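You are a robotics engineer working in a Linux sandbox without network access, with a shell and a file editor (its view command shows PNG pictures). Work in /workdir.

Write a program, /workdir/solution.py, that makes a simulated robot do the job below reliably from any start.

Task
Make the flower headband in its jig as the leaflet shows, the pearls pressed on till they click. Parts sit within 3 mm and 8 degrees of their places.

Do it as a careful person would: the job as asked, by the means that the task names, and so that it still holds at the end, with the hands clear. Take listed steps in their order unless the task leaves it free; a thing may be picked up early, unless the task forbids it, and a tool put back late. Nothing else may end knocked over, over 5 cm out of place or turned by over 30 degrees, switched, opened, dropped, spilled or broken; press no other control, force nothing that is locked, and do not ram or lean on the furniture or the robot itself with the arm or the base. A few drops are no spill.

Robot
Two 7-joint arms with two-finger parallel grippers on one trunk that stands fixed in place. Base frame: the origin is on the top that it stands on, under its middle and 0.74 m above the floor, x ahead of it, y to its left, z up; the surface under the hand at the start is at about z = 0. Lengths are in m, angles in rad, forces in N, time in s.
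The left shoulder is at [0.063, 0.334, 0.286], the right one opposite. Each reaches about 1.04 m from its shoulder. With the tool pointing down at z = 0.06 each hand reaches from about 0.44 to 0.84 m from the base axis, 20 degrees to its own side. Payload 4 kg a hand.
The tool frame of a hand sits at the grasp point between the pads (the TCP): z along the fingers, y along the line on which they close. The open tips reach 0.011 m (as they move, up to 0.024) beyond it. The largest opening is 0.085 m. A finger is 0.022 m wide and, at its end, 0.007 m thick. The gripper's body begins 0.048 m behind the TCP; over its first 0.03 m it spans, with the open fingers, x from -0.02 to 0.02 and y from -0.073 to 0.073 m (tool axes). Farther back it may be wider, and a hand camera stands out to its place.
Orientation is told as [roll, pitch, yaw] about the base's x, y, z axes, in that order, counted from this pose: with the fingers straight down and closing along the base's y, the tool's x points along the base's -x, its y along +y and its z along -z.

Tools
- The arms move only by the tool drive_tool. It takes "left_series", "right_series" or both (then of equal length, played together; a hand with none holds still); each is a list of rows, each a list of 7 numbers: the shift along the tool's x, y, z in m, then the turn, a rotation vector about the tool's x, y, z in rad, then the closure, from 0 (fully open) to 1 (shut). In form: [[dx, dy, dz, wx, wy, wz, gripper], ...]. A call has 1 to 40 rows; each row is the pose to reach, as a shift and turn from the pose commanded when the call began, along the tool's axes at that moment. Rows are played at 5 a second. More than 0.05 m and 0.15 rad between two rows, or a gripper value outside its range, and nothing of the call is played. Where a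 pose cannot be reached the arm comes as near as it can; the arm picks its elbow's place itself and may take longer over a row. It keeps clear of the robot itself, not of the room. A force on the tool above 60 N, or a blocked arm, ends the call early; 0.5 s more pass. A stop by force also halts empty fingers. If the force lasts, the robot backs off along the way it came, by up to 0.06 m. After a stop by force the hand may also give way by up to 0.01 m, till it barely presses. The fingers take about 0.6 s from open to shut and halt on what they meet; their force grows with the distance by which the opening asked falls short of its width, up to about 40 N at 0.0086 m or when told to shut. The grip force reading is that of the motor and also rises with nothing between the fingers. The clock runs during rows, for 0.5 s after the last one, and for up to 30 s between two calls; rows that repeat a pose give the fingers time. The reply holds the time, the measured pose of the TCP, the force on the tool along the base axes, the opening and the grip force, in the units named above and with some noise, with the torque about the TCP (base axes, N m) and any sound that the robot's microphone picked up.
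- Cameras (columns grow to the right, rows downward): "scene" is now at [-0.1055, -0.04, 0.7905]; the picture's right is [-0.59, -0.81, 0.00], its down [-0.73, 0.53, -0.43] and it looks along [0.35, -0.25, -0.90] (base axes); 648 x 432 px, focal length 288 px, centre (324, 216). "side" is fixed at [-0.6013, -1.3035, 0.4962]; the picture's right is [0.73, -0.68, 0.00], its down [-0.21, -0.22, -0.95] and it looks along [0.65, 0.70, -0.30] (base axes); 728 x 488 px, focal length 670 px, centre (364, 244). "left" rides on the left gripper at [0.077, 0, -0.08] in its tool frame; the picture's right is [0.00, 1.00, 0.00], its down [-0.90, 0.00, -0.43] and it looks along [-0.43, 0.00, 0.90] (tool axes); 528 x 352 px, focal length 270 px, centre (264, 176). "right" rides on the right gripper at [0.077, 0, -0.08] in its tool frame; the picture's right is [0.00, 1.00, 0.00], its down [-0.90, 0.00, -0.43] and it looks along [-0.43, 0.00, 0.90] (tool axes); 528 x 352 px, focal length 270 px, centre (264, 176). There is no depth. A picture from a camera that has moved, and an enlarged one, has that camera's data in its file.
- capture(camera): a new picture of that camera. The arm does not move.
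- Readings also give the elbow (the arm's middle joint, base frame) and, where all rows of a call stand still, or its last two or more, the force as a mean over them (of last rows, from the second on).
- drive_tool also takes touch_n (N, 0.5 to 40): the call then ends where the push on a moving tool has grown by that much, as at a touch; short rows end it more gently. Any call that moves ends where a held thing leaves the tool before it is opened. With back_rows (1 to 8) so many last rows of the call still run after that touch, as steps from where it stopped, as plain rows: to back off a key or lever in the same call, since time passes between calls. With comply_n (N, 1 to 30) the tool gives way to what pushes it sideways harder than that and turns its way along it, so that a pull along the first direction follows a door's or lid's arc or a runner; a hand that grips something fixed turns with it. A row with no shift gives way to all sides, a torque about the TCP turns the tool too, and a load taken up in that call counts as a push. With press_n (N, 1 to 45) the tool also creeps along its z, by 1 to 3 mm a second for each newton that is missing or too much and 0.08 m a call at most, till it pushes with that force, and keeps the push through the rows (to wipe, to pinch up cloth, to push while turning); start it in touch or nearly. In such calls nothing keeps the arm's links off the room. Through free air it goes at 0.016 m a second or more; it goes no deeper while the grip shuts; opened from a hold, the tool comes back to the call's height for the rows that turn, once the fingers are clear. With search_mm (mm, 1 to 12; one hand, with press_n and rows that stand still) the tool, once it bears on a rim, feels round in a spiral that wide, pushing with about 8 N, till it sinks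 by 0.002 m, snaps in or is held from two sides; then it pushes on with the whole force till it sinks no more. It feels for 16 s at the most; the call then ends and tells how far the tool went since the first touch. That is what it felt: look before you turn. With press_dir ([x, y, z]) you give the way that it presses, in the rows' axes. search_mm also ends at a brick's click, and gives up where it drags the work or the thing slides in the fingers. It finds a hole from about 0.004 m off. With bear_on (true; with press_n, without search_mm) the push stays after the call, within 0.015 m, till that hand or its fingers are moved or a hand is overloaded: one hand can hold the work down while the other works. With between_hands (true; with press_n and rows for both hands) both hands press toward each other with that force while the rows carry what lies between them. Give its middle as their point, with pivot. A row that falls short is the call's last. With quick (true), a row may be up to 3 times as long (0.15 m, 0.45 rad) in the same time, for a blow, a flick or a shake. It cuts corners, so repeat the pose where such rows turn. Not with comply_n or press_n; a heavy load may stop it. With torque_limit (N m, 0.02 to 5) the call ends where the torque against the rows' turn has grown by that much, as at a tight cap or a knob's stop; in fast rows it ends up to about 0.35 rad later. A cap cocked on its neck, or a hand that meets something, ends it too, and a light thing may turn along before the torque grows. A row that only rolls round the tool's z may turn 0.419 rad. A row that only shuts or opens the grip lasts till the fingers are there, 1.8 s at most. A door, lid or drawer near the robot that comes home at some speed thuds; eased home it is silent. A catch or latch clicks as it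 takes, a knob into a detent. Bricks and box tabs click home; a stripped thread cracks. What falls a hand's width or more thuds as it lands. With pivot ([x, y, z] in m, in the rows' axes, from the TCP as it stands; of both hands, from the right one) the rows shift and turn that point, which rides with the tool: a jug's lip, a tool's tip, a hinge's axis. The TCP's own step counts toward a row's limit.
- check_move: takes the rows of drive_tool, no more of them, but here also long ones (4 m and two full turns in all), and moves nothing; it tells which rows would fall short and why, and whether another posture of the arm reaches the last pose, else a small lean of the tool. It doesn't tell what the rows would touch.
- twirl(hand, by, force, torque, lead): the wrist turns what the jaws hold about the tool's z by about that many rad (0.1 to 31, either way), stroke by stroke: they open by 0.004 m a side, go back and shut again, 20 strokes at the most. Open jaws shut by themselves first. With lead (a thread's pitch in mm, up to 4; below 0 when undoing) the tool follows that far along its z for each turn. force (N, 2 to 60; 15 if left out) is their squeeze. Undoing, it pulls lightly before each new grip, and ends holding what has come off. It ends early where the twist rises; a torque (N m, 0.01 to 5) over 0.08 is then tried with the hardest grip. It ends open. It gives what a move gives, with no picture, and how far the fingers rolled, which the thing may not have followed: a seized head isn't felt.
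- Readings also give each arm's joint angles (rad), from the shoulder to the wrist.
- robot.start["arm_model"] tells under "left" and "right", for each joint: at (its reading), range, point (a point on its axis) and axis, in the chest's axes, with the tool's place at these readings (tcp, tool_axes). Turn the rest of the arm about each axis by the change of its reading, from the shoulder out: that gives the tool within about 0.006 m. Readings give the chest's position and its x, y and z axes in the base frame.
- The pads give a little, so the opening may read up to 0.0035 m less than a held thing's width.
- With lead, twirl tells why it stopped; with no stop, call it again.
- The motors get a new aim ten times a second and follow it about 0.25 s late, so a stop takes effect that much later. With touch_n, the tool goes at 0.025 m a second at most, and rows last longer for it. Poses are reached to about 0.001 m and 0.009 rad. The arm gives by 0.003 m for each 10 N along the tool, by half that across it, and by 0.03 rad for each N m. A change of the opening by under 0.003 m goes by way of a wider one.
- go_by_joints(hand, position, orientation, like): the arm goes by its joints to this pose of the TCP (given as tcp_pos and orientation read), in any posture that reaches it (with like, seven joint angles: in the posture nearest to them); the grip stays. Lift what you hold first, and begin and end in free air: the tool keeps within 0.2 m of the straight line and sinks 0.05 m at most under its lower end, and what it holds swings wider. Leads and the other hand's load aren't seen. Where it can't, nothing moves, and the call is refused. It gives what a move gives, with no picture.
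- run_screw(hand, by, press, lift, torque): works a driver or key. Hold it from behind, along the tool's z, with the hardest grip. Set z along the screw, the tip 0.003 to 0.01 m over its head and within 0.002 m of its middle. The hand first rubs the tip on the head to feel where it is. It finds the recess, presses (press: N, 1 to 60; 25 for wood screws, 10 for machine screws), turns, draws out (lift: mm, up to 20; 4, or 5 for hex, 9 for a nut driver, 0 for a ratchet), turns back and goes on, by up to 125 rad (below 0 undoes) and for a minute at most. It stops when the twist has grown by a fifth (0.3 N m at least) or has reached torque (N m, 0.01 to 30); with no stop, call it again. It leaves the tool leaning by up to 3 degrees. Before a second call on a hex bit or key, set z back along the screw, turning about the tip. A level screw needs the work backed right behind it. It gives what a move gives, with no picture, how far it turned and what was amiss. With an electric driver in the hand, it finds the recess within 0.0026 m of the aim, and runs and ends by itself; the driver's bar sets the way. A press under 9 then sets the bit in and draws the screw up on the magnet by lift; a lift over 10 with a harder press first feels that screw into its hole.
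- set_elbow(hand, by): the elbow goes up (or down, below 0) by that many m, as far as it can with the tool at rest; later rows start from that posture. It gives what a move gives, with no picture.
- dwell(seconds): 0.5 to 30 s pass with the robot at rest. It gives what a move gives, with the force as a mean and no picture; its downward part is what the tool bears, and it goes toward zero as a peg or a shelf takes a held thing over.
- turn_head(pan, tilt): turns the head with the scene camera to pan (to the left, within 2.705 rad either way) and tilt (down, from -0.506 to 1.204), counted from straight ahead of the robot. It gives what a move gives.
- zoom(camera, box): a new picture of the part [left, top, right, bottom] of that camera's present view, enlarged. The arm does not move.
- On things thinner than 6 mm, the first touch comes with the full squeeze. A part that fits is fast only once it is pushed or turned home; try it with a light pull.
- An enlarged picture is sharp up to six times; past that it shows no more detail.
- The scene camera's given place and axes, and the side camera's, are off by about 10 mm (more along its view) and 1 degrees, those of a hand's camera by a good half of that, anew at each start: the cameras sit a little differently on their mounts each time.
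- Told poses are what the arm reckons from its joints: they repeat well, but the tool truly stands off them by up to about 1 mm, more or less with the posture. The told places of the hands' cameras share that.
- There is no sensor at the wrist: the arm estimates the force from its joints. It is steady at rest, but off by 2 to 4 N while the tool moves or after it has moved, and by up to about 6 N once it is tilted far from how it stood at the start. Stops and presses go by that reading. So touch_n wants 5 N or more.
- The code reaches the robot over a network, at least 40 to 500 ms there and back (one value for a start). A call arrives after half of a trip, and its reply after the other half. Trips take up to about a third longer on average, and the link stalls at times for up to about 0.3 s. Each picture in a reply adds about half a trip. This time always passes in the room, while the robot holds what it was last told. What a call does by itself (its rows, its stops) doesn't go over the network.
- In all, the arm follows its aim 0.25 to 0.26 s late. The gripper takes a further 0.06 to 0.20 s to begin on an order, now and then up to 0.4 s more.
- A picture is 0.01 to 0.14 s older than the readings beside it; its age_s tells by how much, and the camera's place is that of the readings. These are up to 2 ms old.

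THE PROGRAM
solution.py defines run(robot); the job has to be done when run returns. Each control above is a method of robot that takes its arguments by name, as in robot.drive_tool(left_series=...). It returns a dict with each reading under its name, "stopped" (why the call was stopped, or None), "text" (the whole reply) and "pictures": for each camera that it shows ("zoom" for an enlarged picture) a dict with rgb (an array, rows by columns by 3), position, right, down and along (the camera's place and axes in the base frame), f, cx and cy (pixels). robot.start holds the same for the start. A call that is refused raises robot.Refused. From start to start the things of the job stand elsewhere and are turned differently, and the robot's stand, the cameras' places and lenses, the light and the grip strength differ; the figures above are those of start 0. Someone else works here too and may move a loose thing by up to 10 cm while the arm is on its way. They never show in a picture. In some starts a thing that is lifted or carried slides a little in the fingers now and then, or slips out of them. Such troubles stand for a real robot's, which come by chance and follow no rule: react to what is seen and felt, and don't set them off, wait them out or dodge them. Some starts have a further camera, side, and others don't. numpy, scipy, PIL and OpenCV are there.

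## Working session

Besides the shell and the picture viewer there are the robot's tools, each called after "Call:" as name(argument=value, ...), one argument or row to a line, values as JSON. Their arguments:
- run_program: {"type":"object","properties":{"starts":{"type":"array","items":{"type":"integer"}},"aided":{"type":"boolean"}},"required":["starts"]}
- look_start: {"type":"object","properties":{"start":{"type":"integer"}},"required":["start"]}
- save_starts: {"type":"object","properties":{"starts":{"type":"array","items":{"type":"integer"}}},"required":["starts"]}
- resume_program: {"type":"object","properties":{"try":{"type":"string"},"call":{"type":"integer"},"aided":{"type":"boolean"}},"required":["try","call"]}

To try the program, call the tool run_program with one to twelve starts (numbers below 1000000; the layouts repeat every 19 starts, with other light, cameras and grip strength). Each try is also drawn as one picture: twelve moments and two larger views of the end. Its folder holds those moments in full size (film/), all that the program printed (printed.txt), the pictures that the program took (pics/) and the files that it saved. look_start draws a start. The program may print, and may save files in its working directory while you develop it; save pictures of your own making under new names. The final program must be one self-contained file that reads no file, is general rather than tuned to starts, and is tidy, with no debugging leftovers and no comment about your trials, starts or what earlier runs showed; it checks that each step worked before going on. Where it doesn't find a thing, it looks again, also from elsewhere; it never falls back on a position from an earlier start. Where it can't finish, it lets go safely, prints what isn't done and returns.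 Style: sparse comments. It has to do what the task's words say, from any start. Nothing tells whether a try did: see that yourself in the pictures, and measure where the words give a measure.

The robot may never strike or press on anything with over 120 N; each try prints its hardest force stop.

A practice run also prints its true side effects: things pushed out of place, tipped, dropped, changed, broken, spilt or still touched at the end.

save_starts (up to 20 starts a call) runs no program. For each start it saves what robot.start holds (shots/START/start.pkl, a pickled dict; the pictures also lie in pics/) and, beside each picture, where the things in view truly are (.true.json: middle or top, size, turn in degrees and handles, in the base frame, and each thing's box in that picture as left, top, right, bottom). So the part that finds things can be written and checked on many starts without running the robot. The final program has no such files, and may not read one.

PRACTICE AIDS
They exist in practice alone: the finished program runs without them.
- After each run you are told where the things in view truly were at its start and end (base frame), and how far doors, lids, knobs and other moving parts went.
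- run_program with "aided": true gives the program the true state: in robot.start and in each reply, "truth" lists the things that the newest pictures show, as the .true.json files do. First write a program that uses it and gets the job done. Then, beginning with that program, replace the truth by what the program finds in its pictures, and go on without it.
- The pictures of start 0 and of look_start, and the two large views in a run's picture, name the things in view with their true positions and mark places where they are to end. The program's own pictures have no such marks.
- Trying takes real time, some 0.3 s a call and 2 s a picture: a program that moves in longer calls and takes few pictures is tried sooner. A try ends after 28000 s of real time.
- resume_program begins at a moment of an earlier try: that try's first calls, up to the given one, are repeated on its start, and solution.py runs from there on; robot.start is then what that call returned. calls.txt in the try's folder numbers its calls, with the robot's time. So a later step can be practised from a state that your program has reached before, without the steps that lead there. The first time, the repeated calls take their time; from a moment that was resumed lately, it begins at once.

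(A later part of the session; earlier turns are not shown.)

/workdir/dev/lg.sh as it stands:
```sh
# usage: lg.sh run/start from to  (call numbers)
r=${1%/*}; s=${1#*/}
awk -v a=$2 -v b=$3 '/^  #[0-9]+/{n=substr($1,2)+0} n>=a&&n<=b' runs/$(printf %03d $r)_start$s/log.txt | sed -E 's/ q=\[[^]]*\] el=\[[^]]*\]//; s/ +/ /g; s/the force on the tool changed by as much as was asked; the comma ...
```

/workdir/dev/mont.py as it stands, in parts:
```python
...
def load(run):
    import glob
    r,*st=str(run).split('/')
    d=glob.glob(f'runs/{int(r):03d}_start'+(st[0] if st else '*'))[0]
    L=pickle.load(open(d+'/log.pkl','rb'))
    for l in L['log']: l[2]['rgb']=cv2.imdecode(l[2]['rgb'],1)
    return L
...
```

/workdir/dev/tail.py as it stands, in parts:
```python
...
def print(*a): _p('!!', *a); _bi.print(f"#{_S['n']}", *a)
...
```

View /workdir/runs/028_start24/film.png

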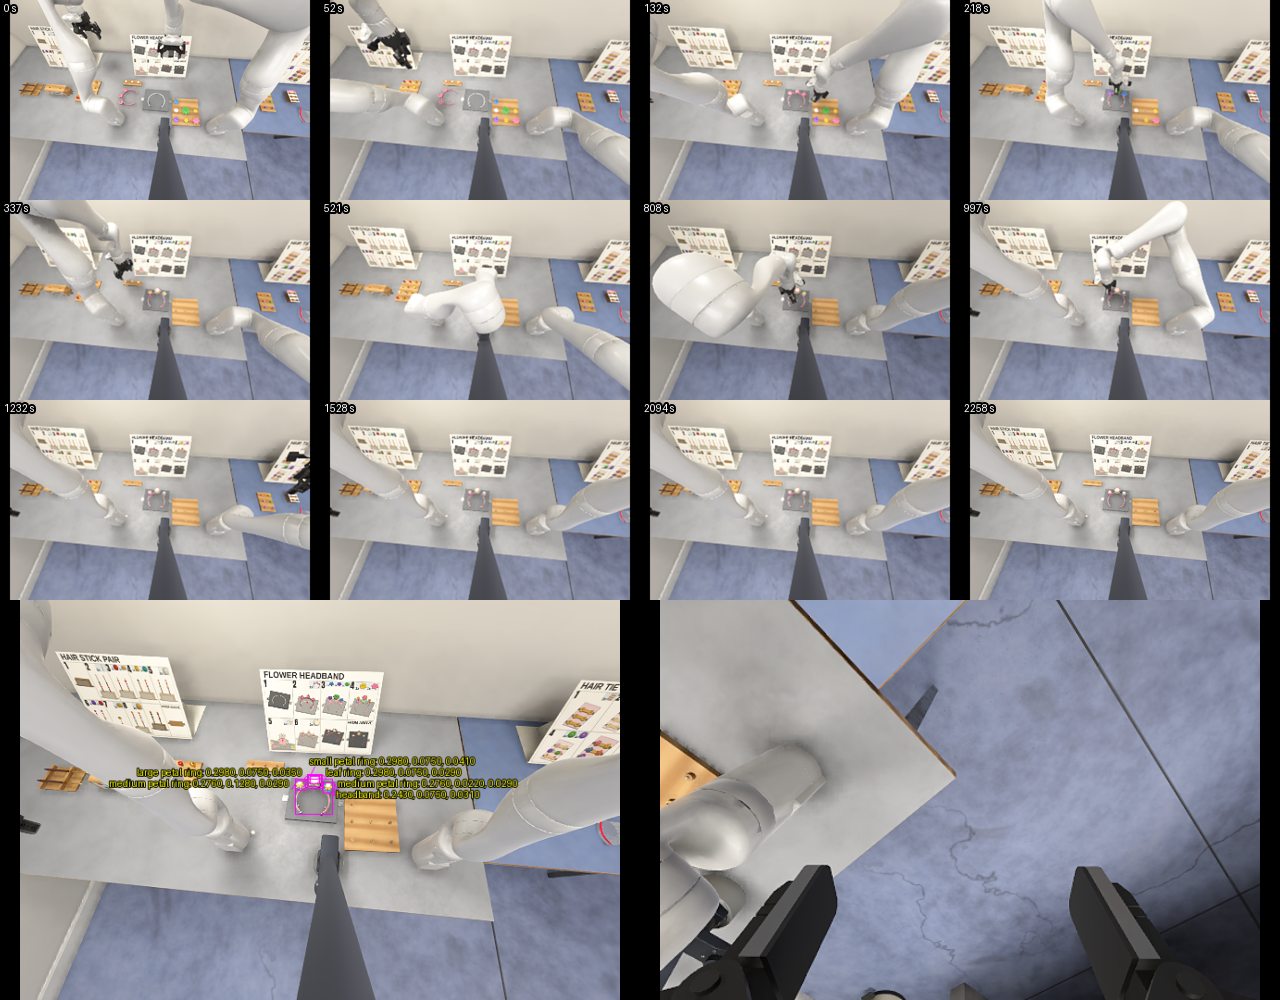

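```bash
cd /workdir; sh dev/lg.sh 28/28 405 432 260; echo; sed -n '/#41[0-9] t=/p' runs/028_start28/log.txt | cut -c1-260
```

```text
 #405 t=577.7 r n=17 p=[266.1 -71.2 111.4] w=84.8 F=[-0.6, -1.3, -1.1] 
 #406 pic 110 right side_views
 #408 t=582.9 r n=20 p=[257.5 -74. 111.2] w=84.8 F=[1.2, -3.1, -0.9] 
 #409 pic 111 right side_views
!! found pearl at [-8.39 0.05 6. ] tilt 180 (true 180, off [-0.66 -0.43 -1. ])
 #410 check: right hand would fall short: row 32 (row 32: the arm would meet the robot's body; short by 0.008 m and 0.14 rad; another posture of the arm reaches the last pose)
 #412 t=589.6 r n=17 p=[ 230.6 -445. 399.7] w=84.8 F=[-0.5, -0.7, -0.5] 
 #413 t=593.5 r n=16 p=[ -39.2 -602.7 401.4] w=84.8 F=[-1.5, -1.1, -0.6] 
 plan left lean=12 hold=[-9.38 0. 19.12] w=0.016 twist=56->112
 #416 t=597.3 l n=13 p=[244.7 319.4 316.8] w=28.0 F=[-1.2, -0.9, -0.9] 
 #417 t=600.6 l n=13 p=[271.8 -74.2 98.3] w=28.0 F=[-3.4, 0.7, 0.6] 
 #418 pic 112 left grasp
 fit96 grasp pearl p=[260.32 -76.09 18. ] yaw=0.0 tilt=180.0 d=[ 0.02 1.21 0 ] [0. 0. 0.] shares=[0.96, 0.96, 0.96] | truth d=[-1.68 -1.09 -1. ] yaw=108.0 tilt=180
 #419 t=602.3 l n=3 p=[270.5 -74.3 68.4] w=28.0 F=[-2.4, 0.9, -1.1] 
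 err=[0.33 0.85 0.48] [0.02 0.31 0.09]
 #420 t=603.5 l n=3 p=[270.5 -75.3 55.7] w=28.0 F=[-2.5, 2.1, -0.3] 
 err=[ 0.33 -0.15 -0.22] [ 0.02 -0.2 0.09]
 #421 t=605.4 l n=6 p=[270.7 -75.6 38.4] w=28.0 F=[-2.7, 1.0, -0.3] {'touch_n': 8} 
 err=[ 0.53 -0.45 0.48] [-0.07 -0.2 -0.31]
 #422 t=606.9 l n=3 p=[270.7 -75.6 38.4] w=15.5 F=[-2.3, 0.9, -0.4] 
 #423 t=608.4 l n=4 p=[270.4 -75.3 46.2] w=15.5 F=[-1.0, 0.5, -0.9] 
 err=[ 0.23 -0.15 0.28] [-0.07 -0.2 -0.31]
 #424 t=610.0 l n=5 p=[269.9 -75. 95.5] w=15.5 F=[-1.9, 0.3, -1.3] 
 err=[-0.41 0.24 0.12] [-0.03 -0.08 -0.13]
 #425 check: left hand would fall short: row 7, 10 (row 7: the arm would meet the robot's body; short by 0.002 m and 0.052 rad; another posture of the arm reaches the last pose)
 #426 check: left hand would fall short: row 7, 10, 11 (row 7: the arm would meet the robot's body; short by 0.002 m and 0.052 rad; another posture of the arm reaches the last pose)
 #427 check: left hand would fall short: row 8, 11 (row 8: the arm would meet the robot's body; short by 0.004 m and 0.052 rad; another posture of the arm reaches the last pose)
 #428 check: left hand would fall short: row 8, 11 (row 8: the arm would meet the robot's body; short by 0.004 m and 0.052 rad; another posture of the arm reaches the last pose)
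 #429 check: left hand would fall short: row 7, 10, 11 (row 7: the arm would meet the robot's body; short by 0.006 m and 0.105 rad; another posture of the arm reaches the last pose)
!! pearl (right): no way to its place; looking again
 #430 t=612.0 l n=2 p=[269.9 -75. 95.3] w=15.5 F=[-2.5, 0.2, -1.3] 
 err=[ 0. 0. -0.06] [0 0 -0.]
 #431 t=613.1 l n=2 p=[271.8 -75.3 95.2] w=15.5 F=[-3.3, 0.8, -0.7] 
 err=[ 0.18 -0.44 -0.16] [0 0 -0.]
 #432 t=616.2 l n=12 p=[272. -74.5 59.8] w=15.5 F=[-1.7, 0.9, 0.8] {'touch_n': 6} 

  #412 t=589.6 r n=17 p=[ 230.6 -445.   399.7] w=84.8 F=[-0.5, -0.7, -0.5] q=[-2.34  0.47 -2.33  1.76  0.33  1.71  0.96] el=[-0.08 -0.45  0.66]   
  #413 t=593.5 r n=16 p=[ -39.2 -602.7  401.4] w=84.8 F=[-1.5, -1.1, -0.6] q=[-3.05  0.64 -2.04  1.59  0.58  1.83  0.36] el=[-0.19 -0.34  0.63]   
  #416 t=597.3 l n=13 p=[244.7 319.4 316.8] w=28.0 F=[-1.2, -0.9, -0.9] q=[-1.53 -0.47 -0.87  2.   -0.35  1.6   0.06] el=[0.04 0.14 0.66]   
  #417 t=600.6 l n=13 p=[271.8 -74.2  98.3] w=28.0 F=[-3.4, 0.7, 0.6] q=[-1.56 -1.01 -1.91  1.64 -1.02  1.45 -0.13] el=[ 0.04 -0.03  0.51]   
  #419 t=602.3 l n=3 p=[270.5 -74.3  68.4] w=28.0 F=[-2.4, 0.9, -1.1] q=[-1.56 -1.05 -1.94  1.66 -1.07  1.41 -0.1 ] el=[ 0.04 -0.04  0.49]   
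```

```bash
cd /workdir; grep -E "BAND|straightened|LOOKOUT" runs/028_start24/printed.txt | cut -c1-150; grep -n "calibrate arc\|choose_lookout" runs/028_start24/log.txt | cut -c1-230; sh dev/lg.sh 28/24 366 392 260
```

```text
#32 LOOKOUT r [-0.19 -0.04 -0.04] q3 0.237
#58 LOOKOUT l [ 0.02  0.04 -0.16] q3 -0.532
#87 BAND r 0 off [-0.3   0.59] 0.18 max 0.9 at lookout 0.004 q3 0.101
#293 BAND l 8 off [ 0.1  -1.09] -0.11 max 1.2 at lookout 0.003 q3 0.04
#344 BAND r 8 off [-0.19 -0.35] -0.40 max 0.9 at lookout 0.003 q3 -2.161
#402 BAND l 8 off [ 0.81 -1.38] -0.11 max 1.7 at lookout 0.006 q3 -1.716
#419 BAND l 8 off [-0.12  0.24] 0.20 max 0.5 at lookout 0.005 q3 -1.984
#419 straightened band jig
#425 BAND l 8 off [-0.21  0.5 ] 0.09 max 0.7 at lookout 0.008 q3 -1.976
#484 BAND l 8 off [-1.48  0.42] 0.10 max 1.7 at lookout 0.002 q3 -1.045
#542 BAND r 8 off [-0.99  1.5 ] -0.11 max 1.8 at lookout 0.010 q3 -2.129
#559 BAND r 8 off [0.07 0.73] 0.33 max 1.2 at lookout 0.003 q3 -2.121
#559 straightened band jig
#565 BAND r 8 off [0.21 0.8 ] 0.35 max 1.3 at lookout 0.006 q3 -2.124
#604 BAND l 8 off [ 1.16 -0.26] 0.61 max 1.8 at lookout 0.003 q3 -1.99
#621 BAND l 8 off [ 0.14 -1.13] 0.56 max 1.1 at lookout 0.003 q3 -1.981
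#621 straightened band jig
#627 BAND l 8 off [ 0.17 -1.15] 0.59 max 1.2 at lookout 0.003 q3 -1.981
#684 BAND r 8 off [-1.35 -0.9 ] 0.35 max 1.8 at lookout 0.003 q3 -0.873
#701 BAND r 8 off [ 0.04 -0.76] 0.20 max 0.8 at lookout 0.005 q3 -0.881
#701 straightened band jig
#707 BAND r 8 off [ 0.03 -0.79] 0.21 max 0.8 at lookout 0.005 q3 -0.88
#740 BAND r 8 off [-0.04 -0.42] 0.17 max 0.4 at lookout 0.002 q3 -0.881
#833 BAND r 10 off [ 0.55 -0.14] 0.20 max 0.7 at lookout 0.003 q3 -0.916
12:    fit0 calibrate arc x1 p=[217.01  73.35  12.  ] yaw=-0.0 d=[-0.49 -0.15  0.  ] [ 0. -0. -0.] share=0.98 [ 0.01 -0.85  4.71  3.22 -1.22 -0.58] 
15:    fit1 calibrate arc x2 p=[219.57  74.21  12.  ] yaw=-0.0 d=[2.56 0.87 0.  ] [-0. -0. -0.] share=0.97 [ 1.76  0.57  5.71  0.14 -4.27 -1.49] 
18:    fit2 calibrate arc x3 p=[219.26  75.44  12.  ] yaw=-0.0 d=[-0.31  1.23  0.  ] [-0. -0. -0.] share=0.96 [ 1.69 -1.05  5.55 -4.59  1.37 -6.64] 
21:    fit3 calibrate arc x4 p=[219.57  75.74  12.  ] yaw=0.0 d=[0.31 0.3  0.  ] [-0. -0.  0.] share=0.89 [ 2.83 -1.55  5.57 -7.02 -2.27 -3.16] 
24:    fit4 calibrate arc x5 p=[219.35  75.67  12.  ] yaw=-0.0 d=[-0.22 -0.08 -0.  ] [ 0. -0. -0.] share=0.90 [ 2.45 -0.59  5.55 -2.66 -0.81 -6.29] 
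27:    fit5 calibrate arc x6 p=[219.42  75.74  12.  ] yaw=0.0 d=[ 0.08  0.08 -0.  ] [ 0. -0.  0.] share=0.92 [ 2.74 -0.77  5.66 -3.22 -1.72 -5.54] 
29:    fit7 calibrate arc x6 p=[219.42  75.74  12.  ] yaw=0.0 d=[-0.  0. -0.] [ 0. -0.  0.] share=0.92 [ 2.74 -0.77  5.66 -3.22 -1.72 -5.54] 
31:  #32 pic 11 right choose_lookout
32:    fit8 choose_lookout arc x1 p=[219.56  75.6   11.98] yaw=0.0 d=[ 0.13 -0.14 -0.02] [ 0.  0. -0.] share=0.96  
40:    fit9 calibrate arc x1 p=[226.22  78.73  12.  ] yaw=-10.0 d=[-2.58 -0.97  0.  ] [-0.  0.  0.] share=0.95 [ 0.13 -3.17 16.26  3.07  0.61  0.24] 
43:    fit10 calibrate arc x2 p=[218.61  76.1   12.  ] yaw=-10.0 d=[-7.03 -3.91  0.  ] [0. 0. 0.] share=0.92 [-2.68  3.25 18.83  6.39 -8.01 -4.45] 
46:    fit11 calibrate arc x3 p=[218.79  76.33  12.  ] yaw=-10.0 d=[0.14 0.25 0.  ] [-0.  0. -0.] share=0.92 [-3.11  2.33 18.89  4.28 -6.77 -1.83] 
49:    fit12 calibrate arc x4 p=[218.56  76.34  12.  ] yaw=-10.0 d=[-0.23 -0.03  0.  ] [-0.  0. -0.] share=0.91 [-3.41  3.23 19.16  7.45 -5.97 -2.15] 
52:    fit13 calibrate arc x5 p=[218.57  76.35  12.  ] yaw=-10.0 d=[0.01 0.01 0.  ] [-0.  0. -0.] share=0.91 [-3.52  3.01 19.1   6.47 -5.66 -1.74] 
55:    fit14 calibrate arc x6 p=[218.52  76.35  12.  ] yaw=-10.0 d=[-0.05 -0.01  0.  ] [-0.  0.  0.] share=0.81 [-3.49  3.08 19.15  6.68 -5.62 -2.16] 
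57:    fit16 calibrate arc x6 p=[218.53  76.35  12.  ] yaw=-0.5 d=[ 0.01 -0.    0.  ] [-0.  0.  0.] share=0.84 [-3.5   3.08 19.13  6.69 -5.61 -2.1 ] 
59:  #58 pic 19 left choose_lookout
60:    fit17 choose_lookout arc x1 p=[218.53  76.38  11.84] yaw=-0.5 d=[ 0.    0.03 -0.16] [0. 0. 0.] share=0.95  
 #366 t=462.1 r n=20 p=[211.2 81. 110.8] w=85.2 F=[-1.0, 1.5, 0.2] 
 #367 pic 95 right side_views
 #369 t=466.3 r n=17 p=[204.5 76.6 110.6] w=85.2 F=[-1.0, -0.2, -0.1] 
 #370 pic 96 right side_views
!! found pearl at [-10.03 0.3 8.43] tilt 98 (true 96, off [-0.5 1.74 0.43])
 #372 t=472.2 r n=19 p=[ 245.7 -406.2 400.9] w=85.2 F=[-0.2, 0.9, 0.0] 
 #373 t=476.4 r n=18 p=[ -38.7 -602.5 400.9] w=85.2 F=[0.2, 0.2, 0.5] 
 plan left lean=12 hold=[-9.38 0. 19.12] w=0.016 twist=-105->149
 #376 t=480.2 l n=15 p=[179.9 470.2 400.1] w=27.9 F=[0.7, 5.1, -1.4] 
 #377 t=483.8 l n=15 p=[253.7 311.2 281.5] w=27.9 F=[1.3, 2.9, -1.6] 
 #378 t=487.6 l n=14 p=[201.4 74.6 99.7] w=27.9 F=[2.2, 3.3, -2.2] 
 #379 pic 97 left grasp
 fit85 grasp pearl p=[208.61 76.11 19.78] yaw=164.6 tilt=97.9 d=[0.44 0.8 0. ] [0 0 -0.] shares=[1.0, 1.0, 1.0] | truth d=[-0.39 1.11 -0.22] yaw=-86.0 tilt=96
 #380 t=489.0 l n=3 p=[201.6 75.1 69.5] w=27.9 F=[0.9, 3.6, -0.8] 
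 err=[0.77 0.18 0.81] [ 0.11 0.2 -0.04]
 #381 t=490.2 l n=3 p=[200.8 75.2 56.7] w=27.9 F=[0.9, 3.9, -0.7] 
 err=[-0.03 0.28 0.01] [ 0.11 0.2 -0.04]
 #382 t=492.0 l n=6 p=[200.5 74.6 39. ] w=27.9 F=[0.8, 3.2, -1.5] {'touch_n': 8} 
 err=[-0.33 -0.32 0.31] [-0.01 -0.32 -0.04]
 #383 t=493.4 l n=3 p=[200.5 74.6 39. ] w=15.6 F=[0.8, 3.1, -1.3] 
 #384 t=494.6 l n=3 p=[200.5 74.9 46.5] w=15.6 F=[1.1, 4.0, -2.9] 
 err=[-0.33 -0.02 -0.19] [-0.01 -0.32 -0.04]
 #385 t=496.2 l n=5 p=[200.3 74.4 94.5] w=15.6 F=[0.2, 2.5, -3.8] 
 err=[-0.33 -0.51 0.31] [0 -0.01 -0.02]
 #386 check: left hand would fall short: row 24 (row 24: the arm would meet the robot's body; short by 0.006 m and 0.052 rad; another posture of the arm reaches the last pose)
 #387 check: left hand would fall short: row 21, 27 (row 21: the arm would meet the robot's body; short by 0.007 m and 0.052 rad; another posture of the arm reaches the last pose)
 #388 check: left hand would fall short: row 23 (row 23: the arm would meet the robot's body; short by 0.006 m and 0.052 rad; another posture of the arm reaches the last pose)
 #389 check: left hand would fall short: row 22, 29 (row 22: the arm would meet the robot's body; short by 0.008 m and 0.07 rad; another posture of the arm reaches the last pose)
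 #390 check: left hand would fall short: row 26 (row 26: the arm would meet the robot's body; short by 0.019 m and 0.14 rad; another posture of the arm reaches the last pose)
!! pearl (right): no way to its place; looking again
 #391 t=497.7 l n=2 p=[200.2 74.6 94.3] w=15.6 F=[0.0, 2.2, -3.5] 
 err=[-0.1 0.2 0.11] [0 0. -0.]
 #392 t=498.7 l n=2 p=[202.2 74.6 94.4] w=15.6 F=[-0.9, 3.1, -3.2] 
 err=[-0.14 -0.62 0.21] [ 0.1 -0.11 -0.06]
```

```bash
cd /workdir; grep -l set_elbow dev/*.py src*/*.py; grep -E "^  #(3[2-9]|4[0-9]|50|8[0-9]|9[0-3]) |plan|!!" runs/028_start19/log.txt | head -60 | cut -c1-230; grep -h -c "no way to its" runs/02[3-7]*/printed.txt | paste -sd' '
```

```text
src_v1/d_arm.py
!! LOOKOUT r [-0.04 -0.24  0.05] q3 -1.145
  #33 t=50.2 r n=13 p=[ 234.2 -175.   217.7] w=85.3 F=[2.3, 0.3, -0.1] q=[-1.39  0.07 -2.1   2.22  0.08  0.96  0.03] el=[ 0.05 -0.36  0.71]   
  #34 pic 12 right inspect
  #35 pic 13 right inspect
  plan right lean=12 hold=[  5.28 -61.43  27.67] w=0.005 twist=21->-116
  #38 t=54.9 r n=8 p=[ 173.3 -157.3   87.9] w=19.0 F=[1.8, 0.6, 1.1] q=[-1.56 -0.43 -2.4   2.38 -0.29  0.64  0.84] el=[ 0.04 -0.15  0.67]   
  #39 pic 14 right grasp
  #40 t=56.8 r n=3 p=[ 174.7 -156.4   57.9] w=19.0 F=[1.6, -0.3, -0.8] q=[-1.64 -0.52 -2.49  2.41 -0.4   0.53  0.94] el=[ 0.06 -0.12  0.65]   
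  #41 t=58.2 r n=3 p=[ 174.  -156.9   45.7] w=19.0 F=[1.6, 1.0, -0.8] q=[-1.67 -0.56 -2.53  2.42 -0.45  0.47  0.97] el=[ 0.07 -0.1   0.64]   
  #42 t=60.2 r n=6 p=[ 173.7 -156.5   27.7] w=19.0 F=[1.5, 1.4, 0.5] q=[-1.73 -0.61 -2.61  2.44 -0.52  0.39  1.02] el=[ 0.08 -0.09  0.63] {'touch_n': 8}  
  #43 t=62.0 r n=3 p=[ 173.8 -156.4   27.8] w=4.8 F=[-1.5, 0.1, -0.7] q=[-1.74 -0.61 -2.6   2.43 -0.51  0.41  1.02] el=[ 0.08 -0.09  0.63]   
  #44 t=63.5 r n=4 p=[ 173.9 -156.2   35.7] w=4.8 F=[2.8, 0.4, -1.7] q=[-1.71 -0.59 -2.57  2.43 -0.48  0.44  1.  ] el=[ 0.07 -0.09  0.63]   
  #45 t=65.1 r n=4 p=[ 174.2 -155.8   75.7] w=4.8 F=[1.7, 1.4, -3.1] q=[-1.59 -0.47 -2.44  2.39 -0.33  0.59  0.88] el=[ 0.05 -0.14  0.66]   
  #46 check: right hand would fall short: row 36, 37, 38, 39 (row 36: joint 1 at its end (1 is at the shoulder); short by 0.004 m and 0.017 rad; another posture of the arm reaches the last pose)
  #47 check: right hand would fall short: row 37, 38, 39 (row 37: joint 1 at its end (1 is at the shoulder); short by 0.018 m and 0.105 rad; another posture of the arm reaches the last pose)
  #48 check: right hand would fall short: row 36, 37, 38, 39 (row 36: joint 1 at its end (1 is at the shoulder); short by 0.011 m and 0.052 rad; another posture of the arm reaches the last pose)
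  #49 check: right hand would fall short: row 37, 38, 39 (row 37: joint 1 at its end (1 is at the shoulder); short by 0.011 m and 0.052 rad; another posture of the arm reaches the last pose)
  #50 check: right hand would fall short: row 37, 38, 39 (row 37: joint 1 at its end (1 is at the shoulder); short by 0.007 m and 0.035 rad; another posture of the arm reaches the last pose)
!! band (jig): no way to its place; looking again
  plan right lean=6 hold=[-0.05 61.54 26.93] w=0.005 twist=-130->20
!! band (jig): it no longer lies where it did; looking again
  plan right lean=12 hold=[  5.28 -61.43  27.67] w=0.005 twist=0->-116
  #81 t=130.9 r n=16 p=[  97.7 -139.5   87.7] w=19.0 F=[-0.7, 1.1, -2.4] q=[-1.05 -0.54 -2.08  2.4  -0.58  0.77  0.82] el=[-0.06 -0.15  0.64]   
  #82 pic 20 right grasp
  #83 t=132.9 r n=3 p=[  97.5 -140.3   57.6] w=19.0 F=[0.9, -0.3, 0.1] q=[-1.15 -0.62 -2.19  2.43 -0.72  0.68  0.94] el=[-0.05 -0.11  0.63]   
  #84 t=134.2 r n=3 p=[  97.3 -139.8   46.3] w=19.0 F=[0.7, -0.6, -0.4] q=[-1.2  -0.64 -2.24  2.44 -0.78  0.64  1.  ] el=[-0.05 -0.1   0.62]   
  #85 t=136.2 r n=6 p=[  97.1 -139.    27.7] w=19.0 F=[1.8, -0.8, -0.1] q=[-1.26 -0.69 -2.32  2.45 -0.87  0.59  1.07] el=[-0.04 -0.08  0.61] {'touch_n': 8}  
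  #86 t=138.0 r n=3 p=[  97.1 -138.9   27.7] w=5.1 F=[0.7, -1.1, -0.5] q=[-1.26 -0.69 -2.32  2.45 -0.87  0.59  1.07] el=[-0.04 -0.08  0.61]   
  #87 t=139.6 r n=4 p=[  97.2 -139.4   35.6] w=5.1 F=[0.5, -0.3, -1.7] q=[-1.23 -0.67 -2.29  2.45 -0.83  0.61  1.04] el=[-0.04 -0.09  0.61]   
  #88 t=141.1 r n=4 p=[  97.  -139.3   76.2] w=5.1 F=[0.7, 1.4, -2.2] q=[-1.09 -0.56 -2.12  2.41 -0.64  0.74  0.87] el=[-0.06 -0.13  0.64]   
  #89 check: right hand would fall short: row 36, 37, 38 (row 36: joint 1 at its end (1 is at the shoulder); short by 0.016 m and 0.087 rad; another posture of the arm reaches the last pose)
  #90 check: right hand would fall short: row 36, 37, 38 (row 36: joint 1 at its end (1 is at the shoulder); short by 0.011 m and 0.052 rad; another posture of the arm reaches the last pose)
  #91 check: right hand would fall short: row 36, 37, 38 (row 36: joint 1 at its end (1 is at the shoulder); short by 0.007 m and 0.035 rad; another posture of the arm reaches the last pose)
  #92 check: right hand would fall short: row 36, 37, 38 (row 36: joint 1 at its end (1 is at the shoulder); short by 0.023 m and 0.105 rad; another posture of the arm reaches the last pose)
  #93 check: right hand would fall short: row 36, 37, 38 (row 36: joint 1 at its end (1 is at the shoulder); short by 0.003 m and 0.017 rad; another posture of the arm reaches the last pose)
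!! band (jig): no way to its place; looking again
  plan right lean=12 hold=[  5.28 -61.43  27.67] w=0.005 twist=1->-116
!! band (jig): no way to its place; looking again
  plan right lean=6 hold=[-4.24 61.39 26.93] w=0.005 twist=25->25
  plan right lean=6 hold=[  7.55 -61.07  26.93] w=0.005 twist=7->-123
!! band (jig): no way to its place; looking again
  plan right lean=6 hold=[  7.55 -61.07  26.93] w=0.005 twist=7->-123
!! band (jig): no way to its place; looking again
  plan right lean=0 hold=[-2.15 61.46 25.92] w=0.005 twist=29->29
  plan right lean=0 hold=[  9.62 -60.74  25.92] w=0.005 twist=13->-128
!! BAND r 0 off [ 0.71 -0.37] -0.20 max 1.1 at lookout 0.006 q3 -1.611
  plan right lean=0 hold=[ 0.    0.   17.92] w=0.038 twist=12->19
  plan right lean=0 hold=[ 0.    0.   17.92] w=0.038 twist=26->1
  plan right lean=0 hold=[ 0.    0.   15.51] w=0.0533 twist=-46->-63
  plan right lean=0 hold=[ 0.    0.   18.98] w=0.0266 twist=-74->-89
  plan right lean=0 hold=[ 0.    0.   18.98] w=0.0266 twist=-76->-47
  plan right lean=0 hold=[ 0.    0.   17.16] w=0.0437 twist=-68->-39
  plan right lean=0 hold=[ 0.    0.   18.77] w=0.0295 twist=-54->-63
  plan right lean=0 hold=[ 0.    0.   18.45] w=0.016 twist=-62->-74
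!! TAB right 0.031 -1
!! pearl (right): made-up; looking again
!! BAND r 8 off [-0.5  -1.26] 0.35 max 1.4 at lookout 0.004 q3 -0.784
!! found pearl at [  -6.36 -142.72   -4.08] tilt 98 (true 100, off [-0.59 -0.46 -0.08])
  plan right lean=0 hold=[ 0.    0.   31.23] w=0 twist=-5->-6
!! dragged pearl at [  -6.36 -142.72   -4.08] tilt 98 (true 76, off [ 4.41 -8.46 -1.08]) way [-0.5   0.86 -0.  ]
0 0 0 0 0 0 0 0 0 0 0 0 0 0 0 0 0 0 0 0 0 0 0 0 0 0 0 0 0 0 0 0 0 0 0 0 2 0 0 0 0 0 0 0 2 0 0 2
```

```bash
cd /workdir; grep -n "go_by_joints" -B3 -A3 runs/028_start28/log.txt | cut -c1-260 | head -70; python3 - <<'EOF'
import pickle,glob
d=pickle.load(open(sorted(glob.glob('shots/*/start.pkl'))[0],'rb'))
for s in ('left','right'): print(d['arm_model'][s])
EOF
```

```text
431-  #302 t=405.8 r n=13 p=[ -39.  -602.   399.5] w=84.8 F=[-0.5, -2.7, -0.2] q=[-2.86  0.83 -2.2   1.59  0.71  2.   -1.15] el=[-0.24 -0.4   0.57]   
432-  #303 t=406.9 l n=2 p=[-39.5 602.  400.5] w=34.8 F=[-2.1, -0.6, 0.1] q=[-0.54 -0.25  1.09  1.64  0.22  1.61  0.21] el=[-0.03  0.29  0.7 ]   
433-      err=[ 0.3  -0.43  0.14] [-0.03  0.05  0.05]
434:  #304 go_by_joints {'hand': 'left', 'like': [-1.9277618805061718, 0, 0, 1.6, 0, 1.6, 0.508172226919628], 'position': [-0.0395, 0.602, 0.4005], 'orientation': [0.003, 0.002, -1.722]} None
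435-  #305 t=412.9 r n=2 p=[ -38.6 -602.   399.5] w=84.8 F=[0.1, -1.8, -1.3] q=[-2.86  0.83 -2.2   1.6   0.71  2.   -1.15] el=[-0.24 -0.4   0.57]   
436-      err=[ 0.29  0.1  -0.21] [-0.   -0.01 -0.07]
437:  #306 go_by_joints {'hand': 'right', 'like': [-1.9198680770325567, 0, 0, 1.6, 0, 1.6, -0.045724576557236496], 'position': [-0.0386, -0.602, 0.3995], 'orientation': [0.0, -0.002, 1.176]} None
438-  #308 t=423.6 l n=14 p=[252.3 415.9 387.3] w=85.3 F=[-1.6, 0.7, -0.4] q=[-1.29 -0.3  -0.56  1.79 -0.16  1.61  0.91] el=[0.02 0.21 0.69]   
439-  #309 t=427.3 l n=14 p=[260.3  64.3 146.2] w=85.3 F=[-2.1, -0.4, -0.8] q=[-1.43 -0.52 -1.98  2.1  -0.61  0.92  1.37] el=[0.02 0.12 0.65]   
440-  #310 pic 74 left inspect
--
485-  #343 t=473.1 l n=15 p=[-40.  602.5 400.5] w=84.8 F=[-2.2, 0.5, -0.6] q=[-2.85  0.83 -2.21  1.59  0.72  2.01 -1.13] el=[-0.24  0.4   0.57]   
486-  #344 t=474.1 l n=2 p=[-39.6 602.6 400.7] w=84.8 F=[-2.0, 0.8, -0.7] q=[-2.85  0.83 -2.21  1.59  0.72  2.01 -1.13] el=[-0.24  0.4   0.57]   
487-      err=[-0.11 -0.24  0.52] [0.11 0.19 0.1 ]
488:  #345 go_by_joints {'hand': 'left', 'like': [-1.9214341822531633, 0, 0, 1.6, 0, 1.6, -0.00916247134329673], 'position': [-0.0396, 0.6026, 0.4007], 'orientation': [-0.002, 0.004, -1.211]} None
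489-  #347 t=484.9 l n=14 p=[249.4 403.4 385.5] w=84.8 F=[-2.6, -0.7, -0.2] q=[-1.41 -0.37 -0.62  1.81 -0.21  1.63  0.46] el=[0.03 0.18 0.68]   
490-  #348 t=488.4 l n=14 p=[225.   62.1 132.2] w=84.8 F=[-1.6, -0.9, -1.0] q=[-1.28 -0.59 -1.86  2.16 -0.72  0.93  0.9 ] el=[-0.02  0.1   0.63]   
491-  #349 pic 90 left inspect
--
553-  #393 t=551.0 l n=15 p=[-38.8 603.1 399.7] w=84.8 F=[-2.2, 0.1, -0.2] q=[-2.87  0.82 -2.2   1.6   0.71  1.99 -1.11] el=[-0.24  0.4   0.58]   
554-  #394 t=552.1 l n=2 p=[-38.5 603.1 399.8] w=84.8 F=[-1.9, -0.2, -0.4] q=[-2.87  0.82 -2.2   1.6   0.71  1.99 -1.11] el=[-0.24  0.4   0.58]   
555-      err=[ 0.27 -0.1   0.1 ] [-0.07  0.02 -0.01]
556:  #395 go_by_joints {'hand': 'left', 'like': [-1.9226527043283375, 0, 0, 1.6, 0, 1.6, -0.00793844926020526], 'position': [-0.0385, 0.6031, 0.3998], 'orientation': [0.003, 0.001, -1.211]} None
557-  #397 t=564.6 r n=13 p=[ 242.6 -411.5  385.5] w=84.8 F=[-0.6, -2.6, 0.7] q=[-1.32 -0.34 -0.55  1.82 -0.17  1.62  0.28] el=[ 0.02 -0.19  0.68]   
558-  #398 t=567.9 r n=13 p=[ 236.9 -100.2  143.1] w=84.8 F=[0.1, -1.4, -1.0] q=[-1.31 -0.52 -1.8   2.22 -0.66  0.92  0.71] el=[-0.01 -0.13  0.65]   
559-  #399 pic 107 right inspect
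--
629-  #451 t=637.9 l n=15 p=[-38.9 602.5 400.2] w=85.3 F=[-2.8, 0.4, 1.1] q=[-1.92 -0.06  0.    1.62  0.    1.58 -0.01] el=[0.06 0.3  0.71]   
630-  #452 t=638.9 l n=2 p=[-38.7 602.4 400.3] w=85.3 F=[-2.8, 0.7, 1.2] q=[-1.92 -0.06  0.    1.62  0.    1.58 -0.01] el=[0.06 0.3  0.71]   
631-      err=[ 0.13 -0.44  0.3 ] [ 0.05  0.1  -0.07]
632:  #453 go_by_joints {'hand': 'left', 'like': [-1.9187312970050368, 0, 0, 1.6, 0, 1.6, -0.016864356588006224], 'position': [-0.0387, 0.6024, 0.4003], 'orientation': [-0.002, 0.003, -1.206]} None
633-  #454 t=641.0 r n=2 p=[ -38.5 -602.7  401.5] w=84.8 F=[-1.2, -3.2, -0.2] q=[-3.05  0.64 -2.05  1.59  0.58  1.83  0.36] el=[-0.19 -0.34  0.63]   
634-      err=[ 0.5  -0.18  0.65] [-0.11  0.   -0.1 ]
635:  #455 go_by_joints {'hand': 'right', 'like': [-1.9178675901992284, 0, 0, 1.6, 0, 1.6, 1.1992749366094353], 'position': [-0.0385, -0.6027, 0.4015], 'orientation': [0.002, 0.0, 2.423]} None
636-  #457 t=651.6 r n=13 p=[ 238.  -422.6  386.6] w=84.8 F=[0.6, -1.3, -2.5] q=[-1.31 -0.33 -0.51  1.81 -0.16  1.62  1.59] el=[ 0.02 -0.2   0.68]   
637-  #458 t=655.3 r n=13 p=[ 278.2 -106.3  142. ] w=84.8 F=[-0.5, -1.8, -0.2] q=[-1.57 -0.46 -2.02  2.15 -0.56  0.86  1.98] el=[ 0.05 -0.14  0.66]   
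638-  #459 pic 124 right inspect
--
708-  #511 t=721.8 l n=15 p=[-38.1 603.2 399.8] w=85.3 F=[-1.6, -0.2, -0.5] q=[-1.72 -0.06  0.18  1.62  0.01  1.58 -0.02] el=[0.06 0.3  0.71]   
709-  #512 t=722.9 l n=2 p=[-37.9 603.1 399.8] w=85.3 F=[-1.9, -0.1, 0.1] q=[-1.72 -0.06  0.18  1.62  0.01  1.58 -0.03] el=[0.06 0.3  0.71]   
710-      err=[ 0.45 -0.16  0.03] [ 0.05 -0.   -0.28]
711:  #513 go_by_joints {'hand': 'left', 'like': [-1.9153601970374643, 0, 0, 1.6, 0, 1.6, -0.016232456552328856], 'position': [-0.0379, 0.6031, 0.3998], 'orientation': [-0.002, 0.0, -1.21]} None
712-  #515 t=728.7 l n=15 p=[254.9 375.2 370.1] w=85.3 F=[-1.3, 0.5, -0.1] q=[-1.07 -0.33 -0.52  1.87 -0.16  1.57  0.3 ] el=[-0.01  0.21  0.68]   
713-  #516 t=732.6 l n=15 p=[244.2 -44.8 144.1] w=85.3 F=[-1.5, 0.9, -0.1] q=[-1.38 -0.69 -2.04  1.83 -0.7   1.08  0.66] el=[-0.01  0.07  0.61]   
714-  #517 pic 141 left inspect
--
759-  #550 t=779.4 l n=15 p=[-38.6 603.2 399.4] w=84.8 F=[-2.0, 0.2, -0.3] q=[-1.8  -0.06  0.11  1.62  0.    1.58 -0.02] el=[0.06 0.3  0.71]   
760-  #551 t=780.5 l n=2 p=[-38.4 603.1 399.5] w=84.8 F=[-1.6, 0.1, -0.8] q=[-1.8  -0.06  0.11  1.62  0.01  1.58 -0.02] el=[0.06 0.3  0.71]   
761-      err=[ 0.25 -0.16 -0.03] [-0.05  0.11 -0.01]
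762:  #552 go_by_joints {'hand': 'left', 'like': [-1.921227955818762, 0, 0, 1.6, 0, 1.6, -0.012362697769697562], 'position': [-0.0384, 0.6031, 0.3995], 'orientation': [0.002, 0.002, -1.208]} None
763-  #554 t=786.5 r n=14 p=[ 252.8 -393.9  375.7] w=84.8 F=[-0.8, -1.9, -0.9] q=[-1.71 -0.48 -0.73  1.84 -0.32  1.67 -0.54] el=[ 0.08 -0.13  0.66]   
764-  #555 t=789.8 r n=13 p=[228.4 -66.7 143.4] w=84.8 F=[-1.2, -3.2, -1.1] q=[-1.21 -0.74 -1.62  2.15 -0.84  1.13 -0.23] el=[-0.05 -0.06  0.59]   
765-  #556 pic 157 right inspect
--
835-  #608 t=860.5 l n=15 p=[-38.1 603.1 398.9] w=85.3 F=[-1.2, 0.4, -0.5] q=[-1.68 -0.07  0.22  1.63  0.01  1.58 -0.03] el=[0.06 0.3  0.71]   
836-  #609 t=861.6 l n=2 p=[-38.2 603.1 398.9] w=85.3 F=[-1.5, 0.3, -0.3] q=[-1.68 -0.07  0.22  1.63  0.01  1.58 -0.03] el=[0.06 0.3  0.71]   
837-      err=[ 0.15 -0.09 -0.33] [ 0.    0.   -0.04]
838:  #610 go_by_joints {'hand': 'left', 'like': [-1.9184582282263614, 0, 0, 1.6, 0, 1.6, -0.010134425363431454], 'position': [-0.0382, 0.6031, 0.3989], 'orientation': [0.0, 0.0, -1.213]} None
839-  #611 t=863.8 r n=2 p=[ -38.7 -602.5  400.2] w=84.8 F=[-0.6, -2.3, 0.0] q=[-3.04  0.66 -2.06  1.6   0.6   1.84  0.33] el=[-0.19 -0.34  0.62]   
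840-      err=[ 0.31 -0.05  0.13] [-0.15 -0.02 -0.04]
841:  #612 go_by_joints {'hand': 'right', 'like': [-1.9195400040665858, 0, 0, 1.6, 0, 1.6, 1.1999423504647098], 'position': [-0.0387, -0.6025, 0.4002], 'orientation': [0.005, 0.002, 2.422]} None
842-  #614 t=874.3 r n=13 p=[ 238.9 -422.6  386.3] w=84.8 F=[-1.0, -1.6, -2.4] q=[-1.31 -0.33 -0.51  1.82 -0.16  1.61  1.59] el=[ 0.02 -0.2   0.68]   
843-  #615 t=877.9 r n=13 p=[ 279.9 -105.2  145.6] w=84.8 F=[-0.4, -1.4, -0.5] q=[-1.54 -0.48 -1.97  2.14 -0.58  0.89  2.02] el=[ 0.04 -0.13  0.66]   
844-  #616 pic 174 right inspect
--
914-  #668 t=944.8 l n=15 p=[-38.3 603.8 399.6] w=84.8 F=[-1.1, -1.0, -0.9] q=[-1.69 -0.07  0.21  1.62  0.01  1.58 -0.03] el=[0.06 0.3  0.71]   
915-  #669 t=945.8 l n=2 p=[-38.1 603.6 399.6] w=84.8 F=[-1.5, -0.7, -0.7] q=[-1.69 -0.07  0.21  1.62  0.01  1.58 -0.03] el=[0.06 0.3  0.71]   
916-      err=[ 0.37 -0.01 -0.05] [-0.07  0.16  0.04]
917:  #670 go_by_joints {'hand': 'left', 'like': [-1.920704834257646, 0, 0, 1.6, 0, 1.6, -0.009881819319646823], 'position': [-0.0381, 0.6036, 0.3996], 'orientation': [0.003, 0.004, -1.211]} None
918-  #672 t=951.7 l n=15 p=[255.4 374.5 370.1] w=84.8 F=[-2.0, 0.8, -0.8] q=[-1.23 -0.36 -0.6   1.87 -0.2   1.58  0.39] el=[0.   0.19 0.68]   
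{'at': [0.68522, 0.503, -0.32725, 1.36729, 0.16127, 1.29765, 2.12215], 'range': [[-3.05433, 3.05433], [-2.19911, 2.19911], [-3.05433, 3.05433], [0.03491, 2.53073], [-3.05433, 3.05433], [-2.04204, 2.04204], [-3.05433, 3.05433]], 'point': [[0.06, 0.33, -0.1283], [0.0634, 0.3342, 0.0], [0.1459, 0.2749, 0.1844], [0.2193, 0.2072, 0.3697], [0.3194, 0.0328, 0.3144], [0.3727, -0.0541, 0.2858], [0.3725, -0.0542, 0.1184]], 'axis': [[0.0, 0.0, -1.0], [0.6328, 0.7743, 0.0], [0.3732, -0.305, 0.8762], [0.8173, 0.5549, -0.155], [0.5053, -0.8196, -0.2699], [0.8512, 0.5249, -0.0003], [-0.0003, 0.0, -1.0]], 'slides': [False, False, False, False, False, False, False], 'tcp': [0.3725, -0.0542, -0.0237], 'tool_axes': [[-1.0, -0.0011, 0.0003], [-0.0011, 1.0, 0.0], [-0.0003, 0.0, -1.0]]}
{'at': [-1.43204, 0.08587, 0.15359, 1.66836, -0.01326, 1.38771, -1.55596], 'range': [[-3.05433, 3.05433], [-2.19911, 2.19911], [-3.05433, 3.05433], [0.03491, 2.53073], [-3.05433, 3.05433], [-2.04204, 2.04204], [-3.05433, 3.05433]], 'point': [[0.06, -0.33, -0.1283], [0.0547, -0.3307, 0.0], [0.0509, -0.3495, 0.2096], [0.0597, -0.3674, 0.4192], [0.0627, -0.5725, 0.3813], [0.0611, -0.6766, 0.362], [0.0613, -0.6767, 0.1946]], 'axis': [[0.0, 0.0, 1.0], [0.9904, 0.1383, 0.0], [-0.0119, 0.0849, -0.9963], [0.9998, -0.0143, -0.0131], [0.0164, 0.9833, 0.1814], [0.9999, -0.0167, 0.0], [0.0, 0.0006, 1.0]], 'slides': [False, False, False, False, False, False, False], 'tcp': [0.0613, -0.6768, 0.0525], 'tool_axes': [[-1.0, 0.0019, 0.0], [0.0019, 1.0, -0.0006], [0.0, -0.0006, -1.0]]}
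```

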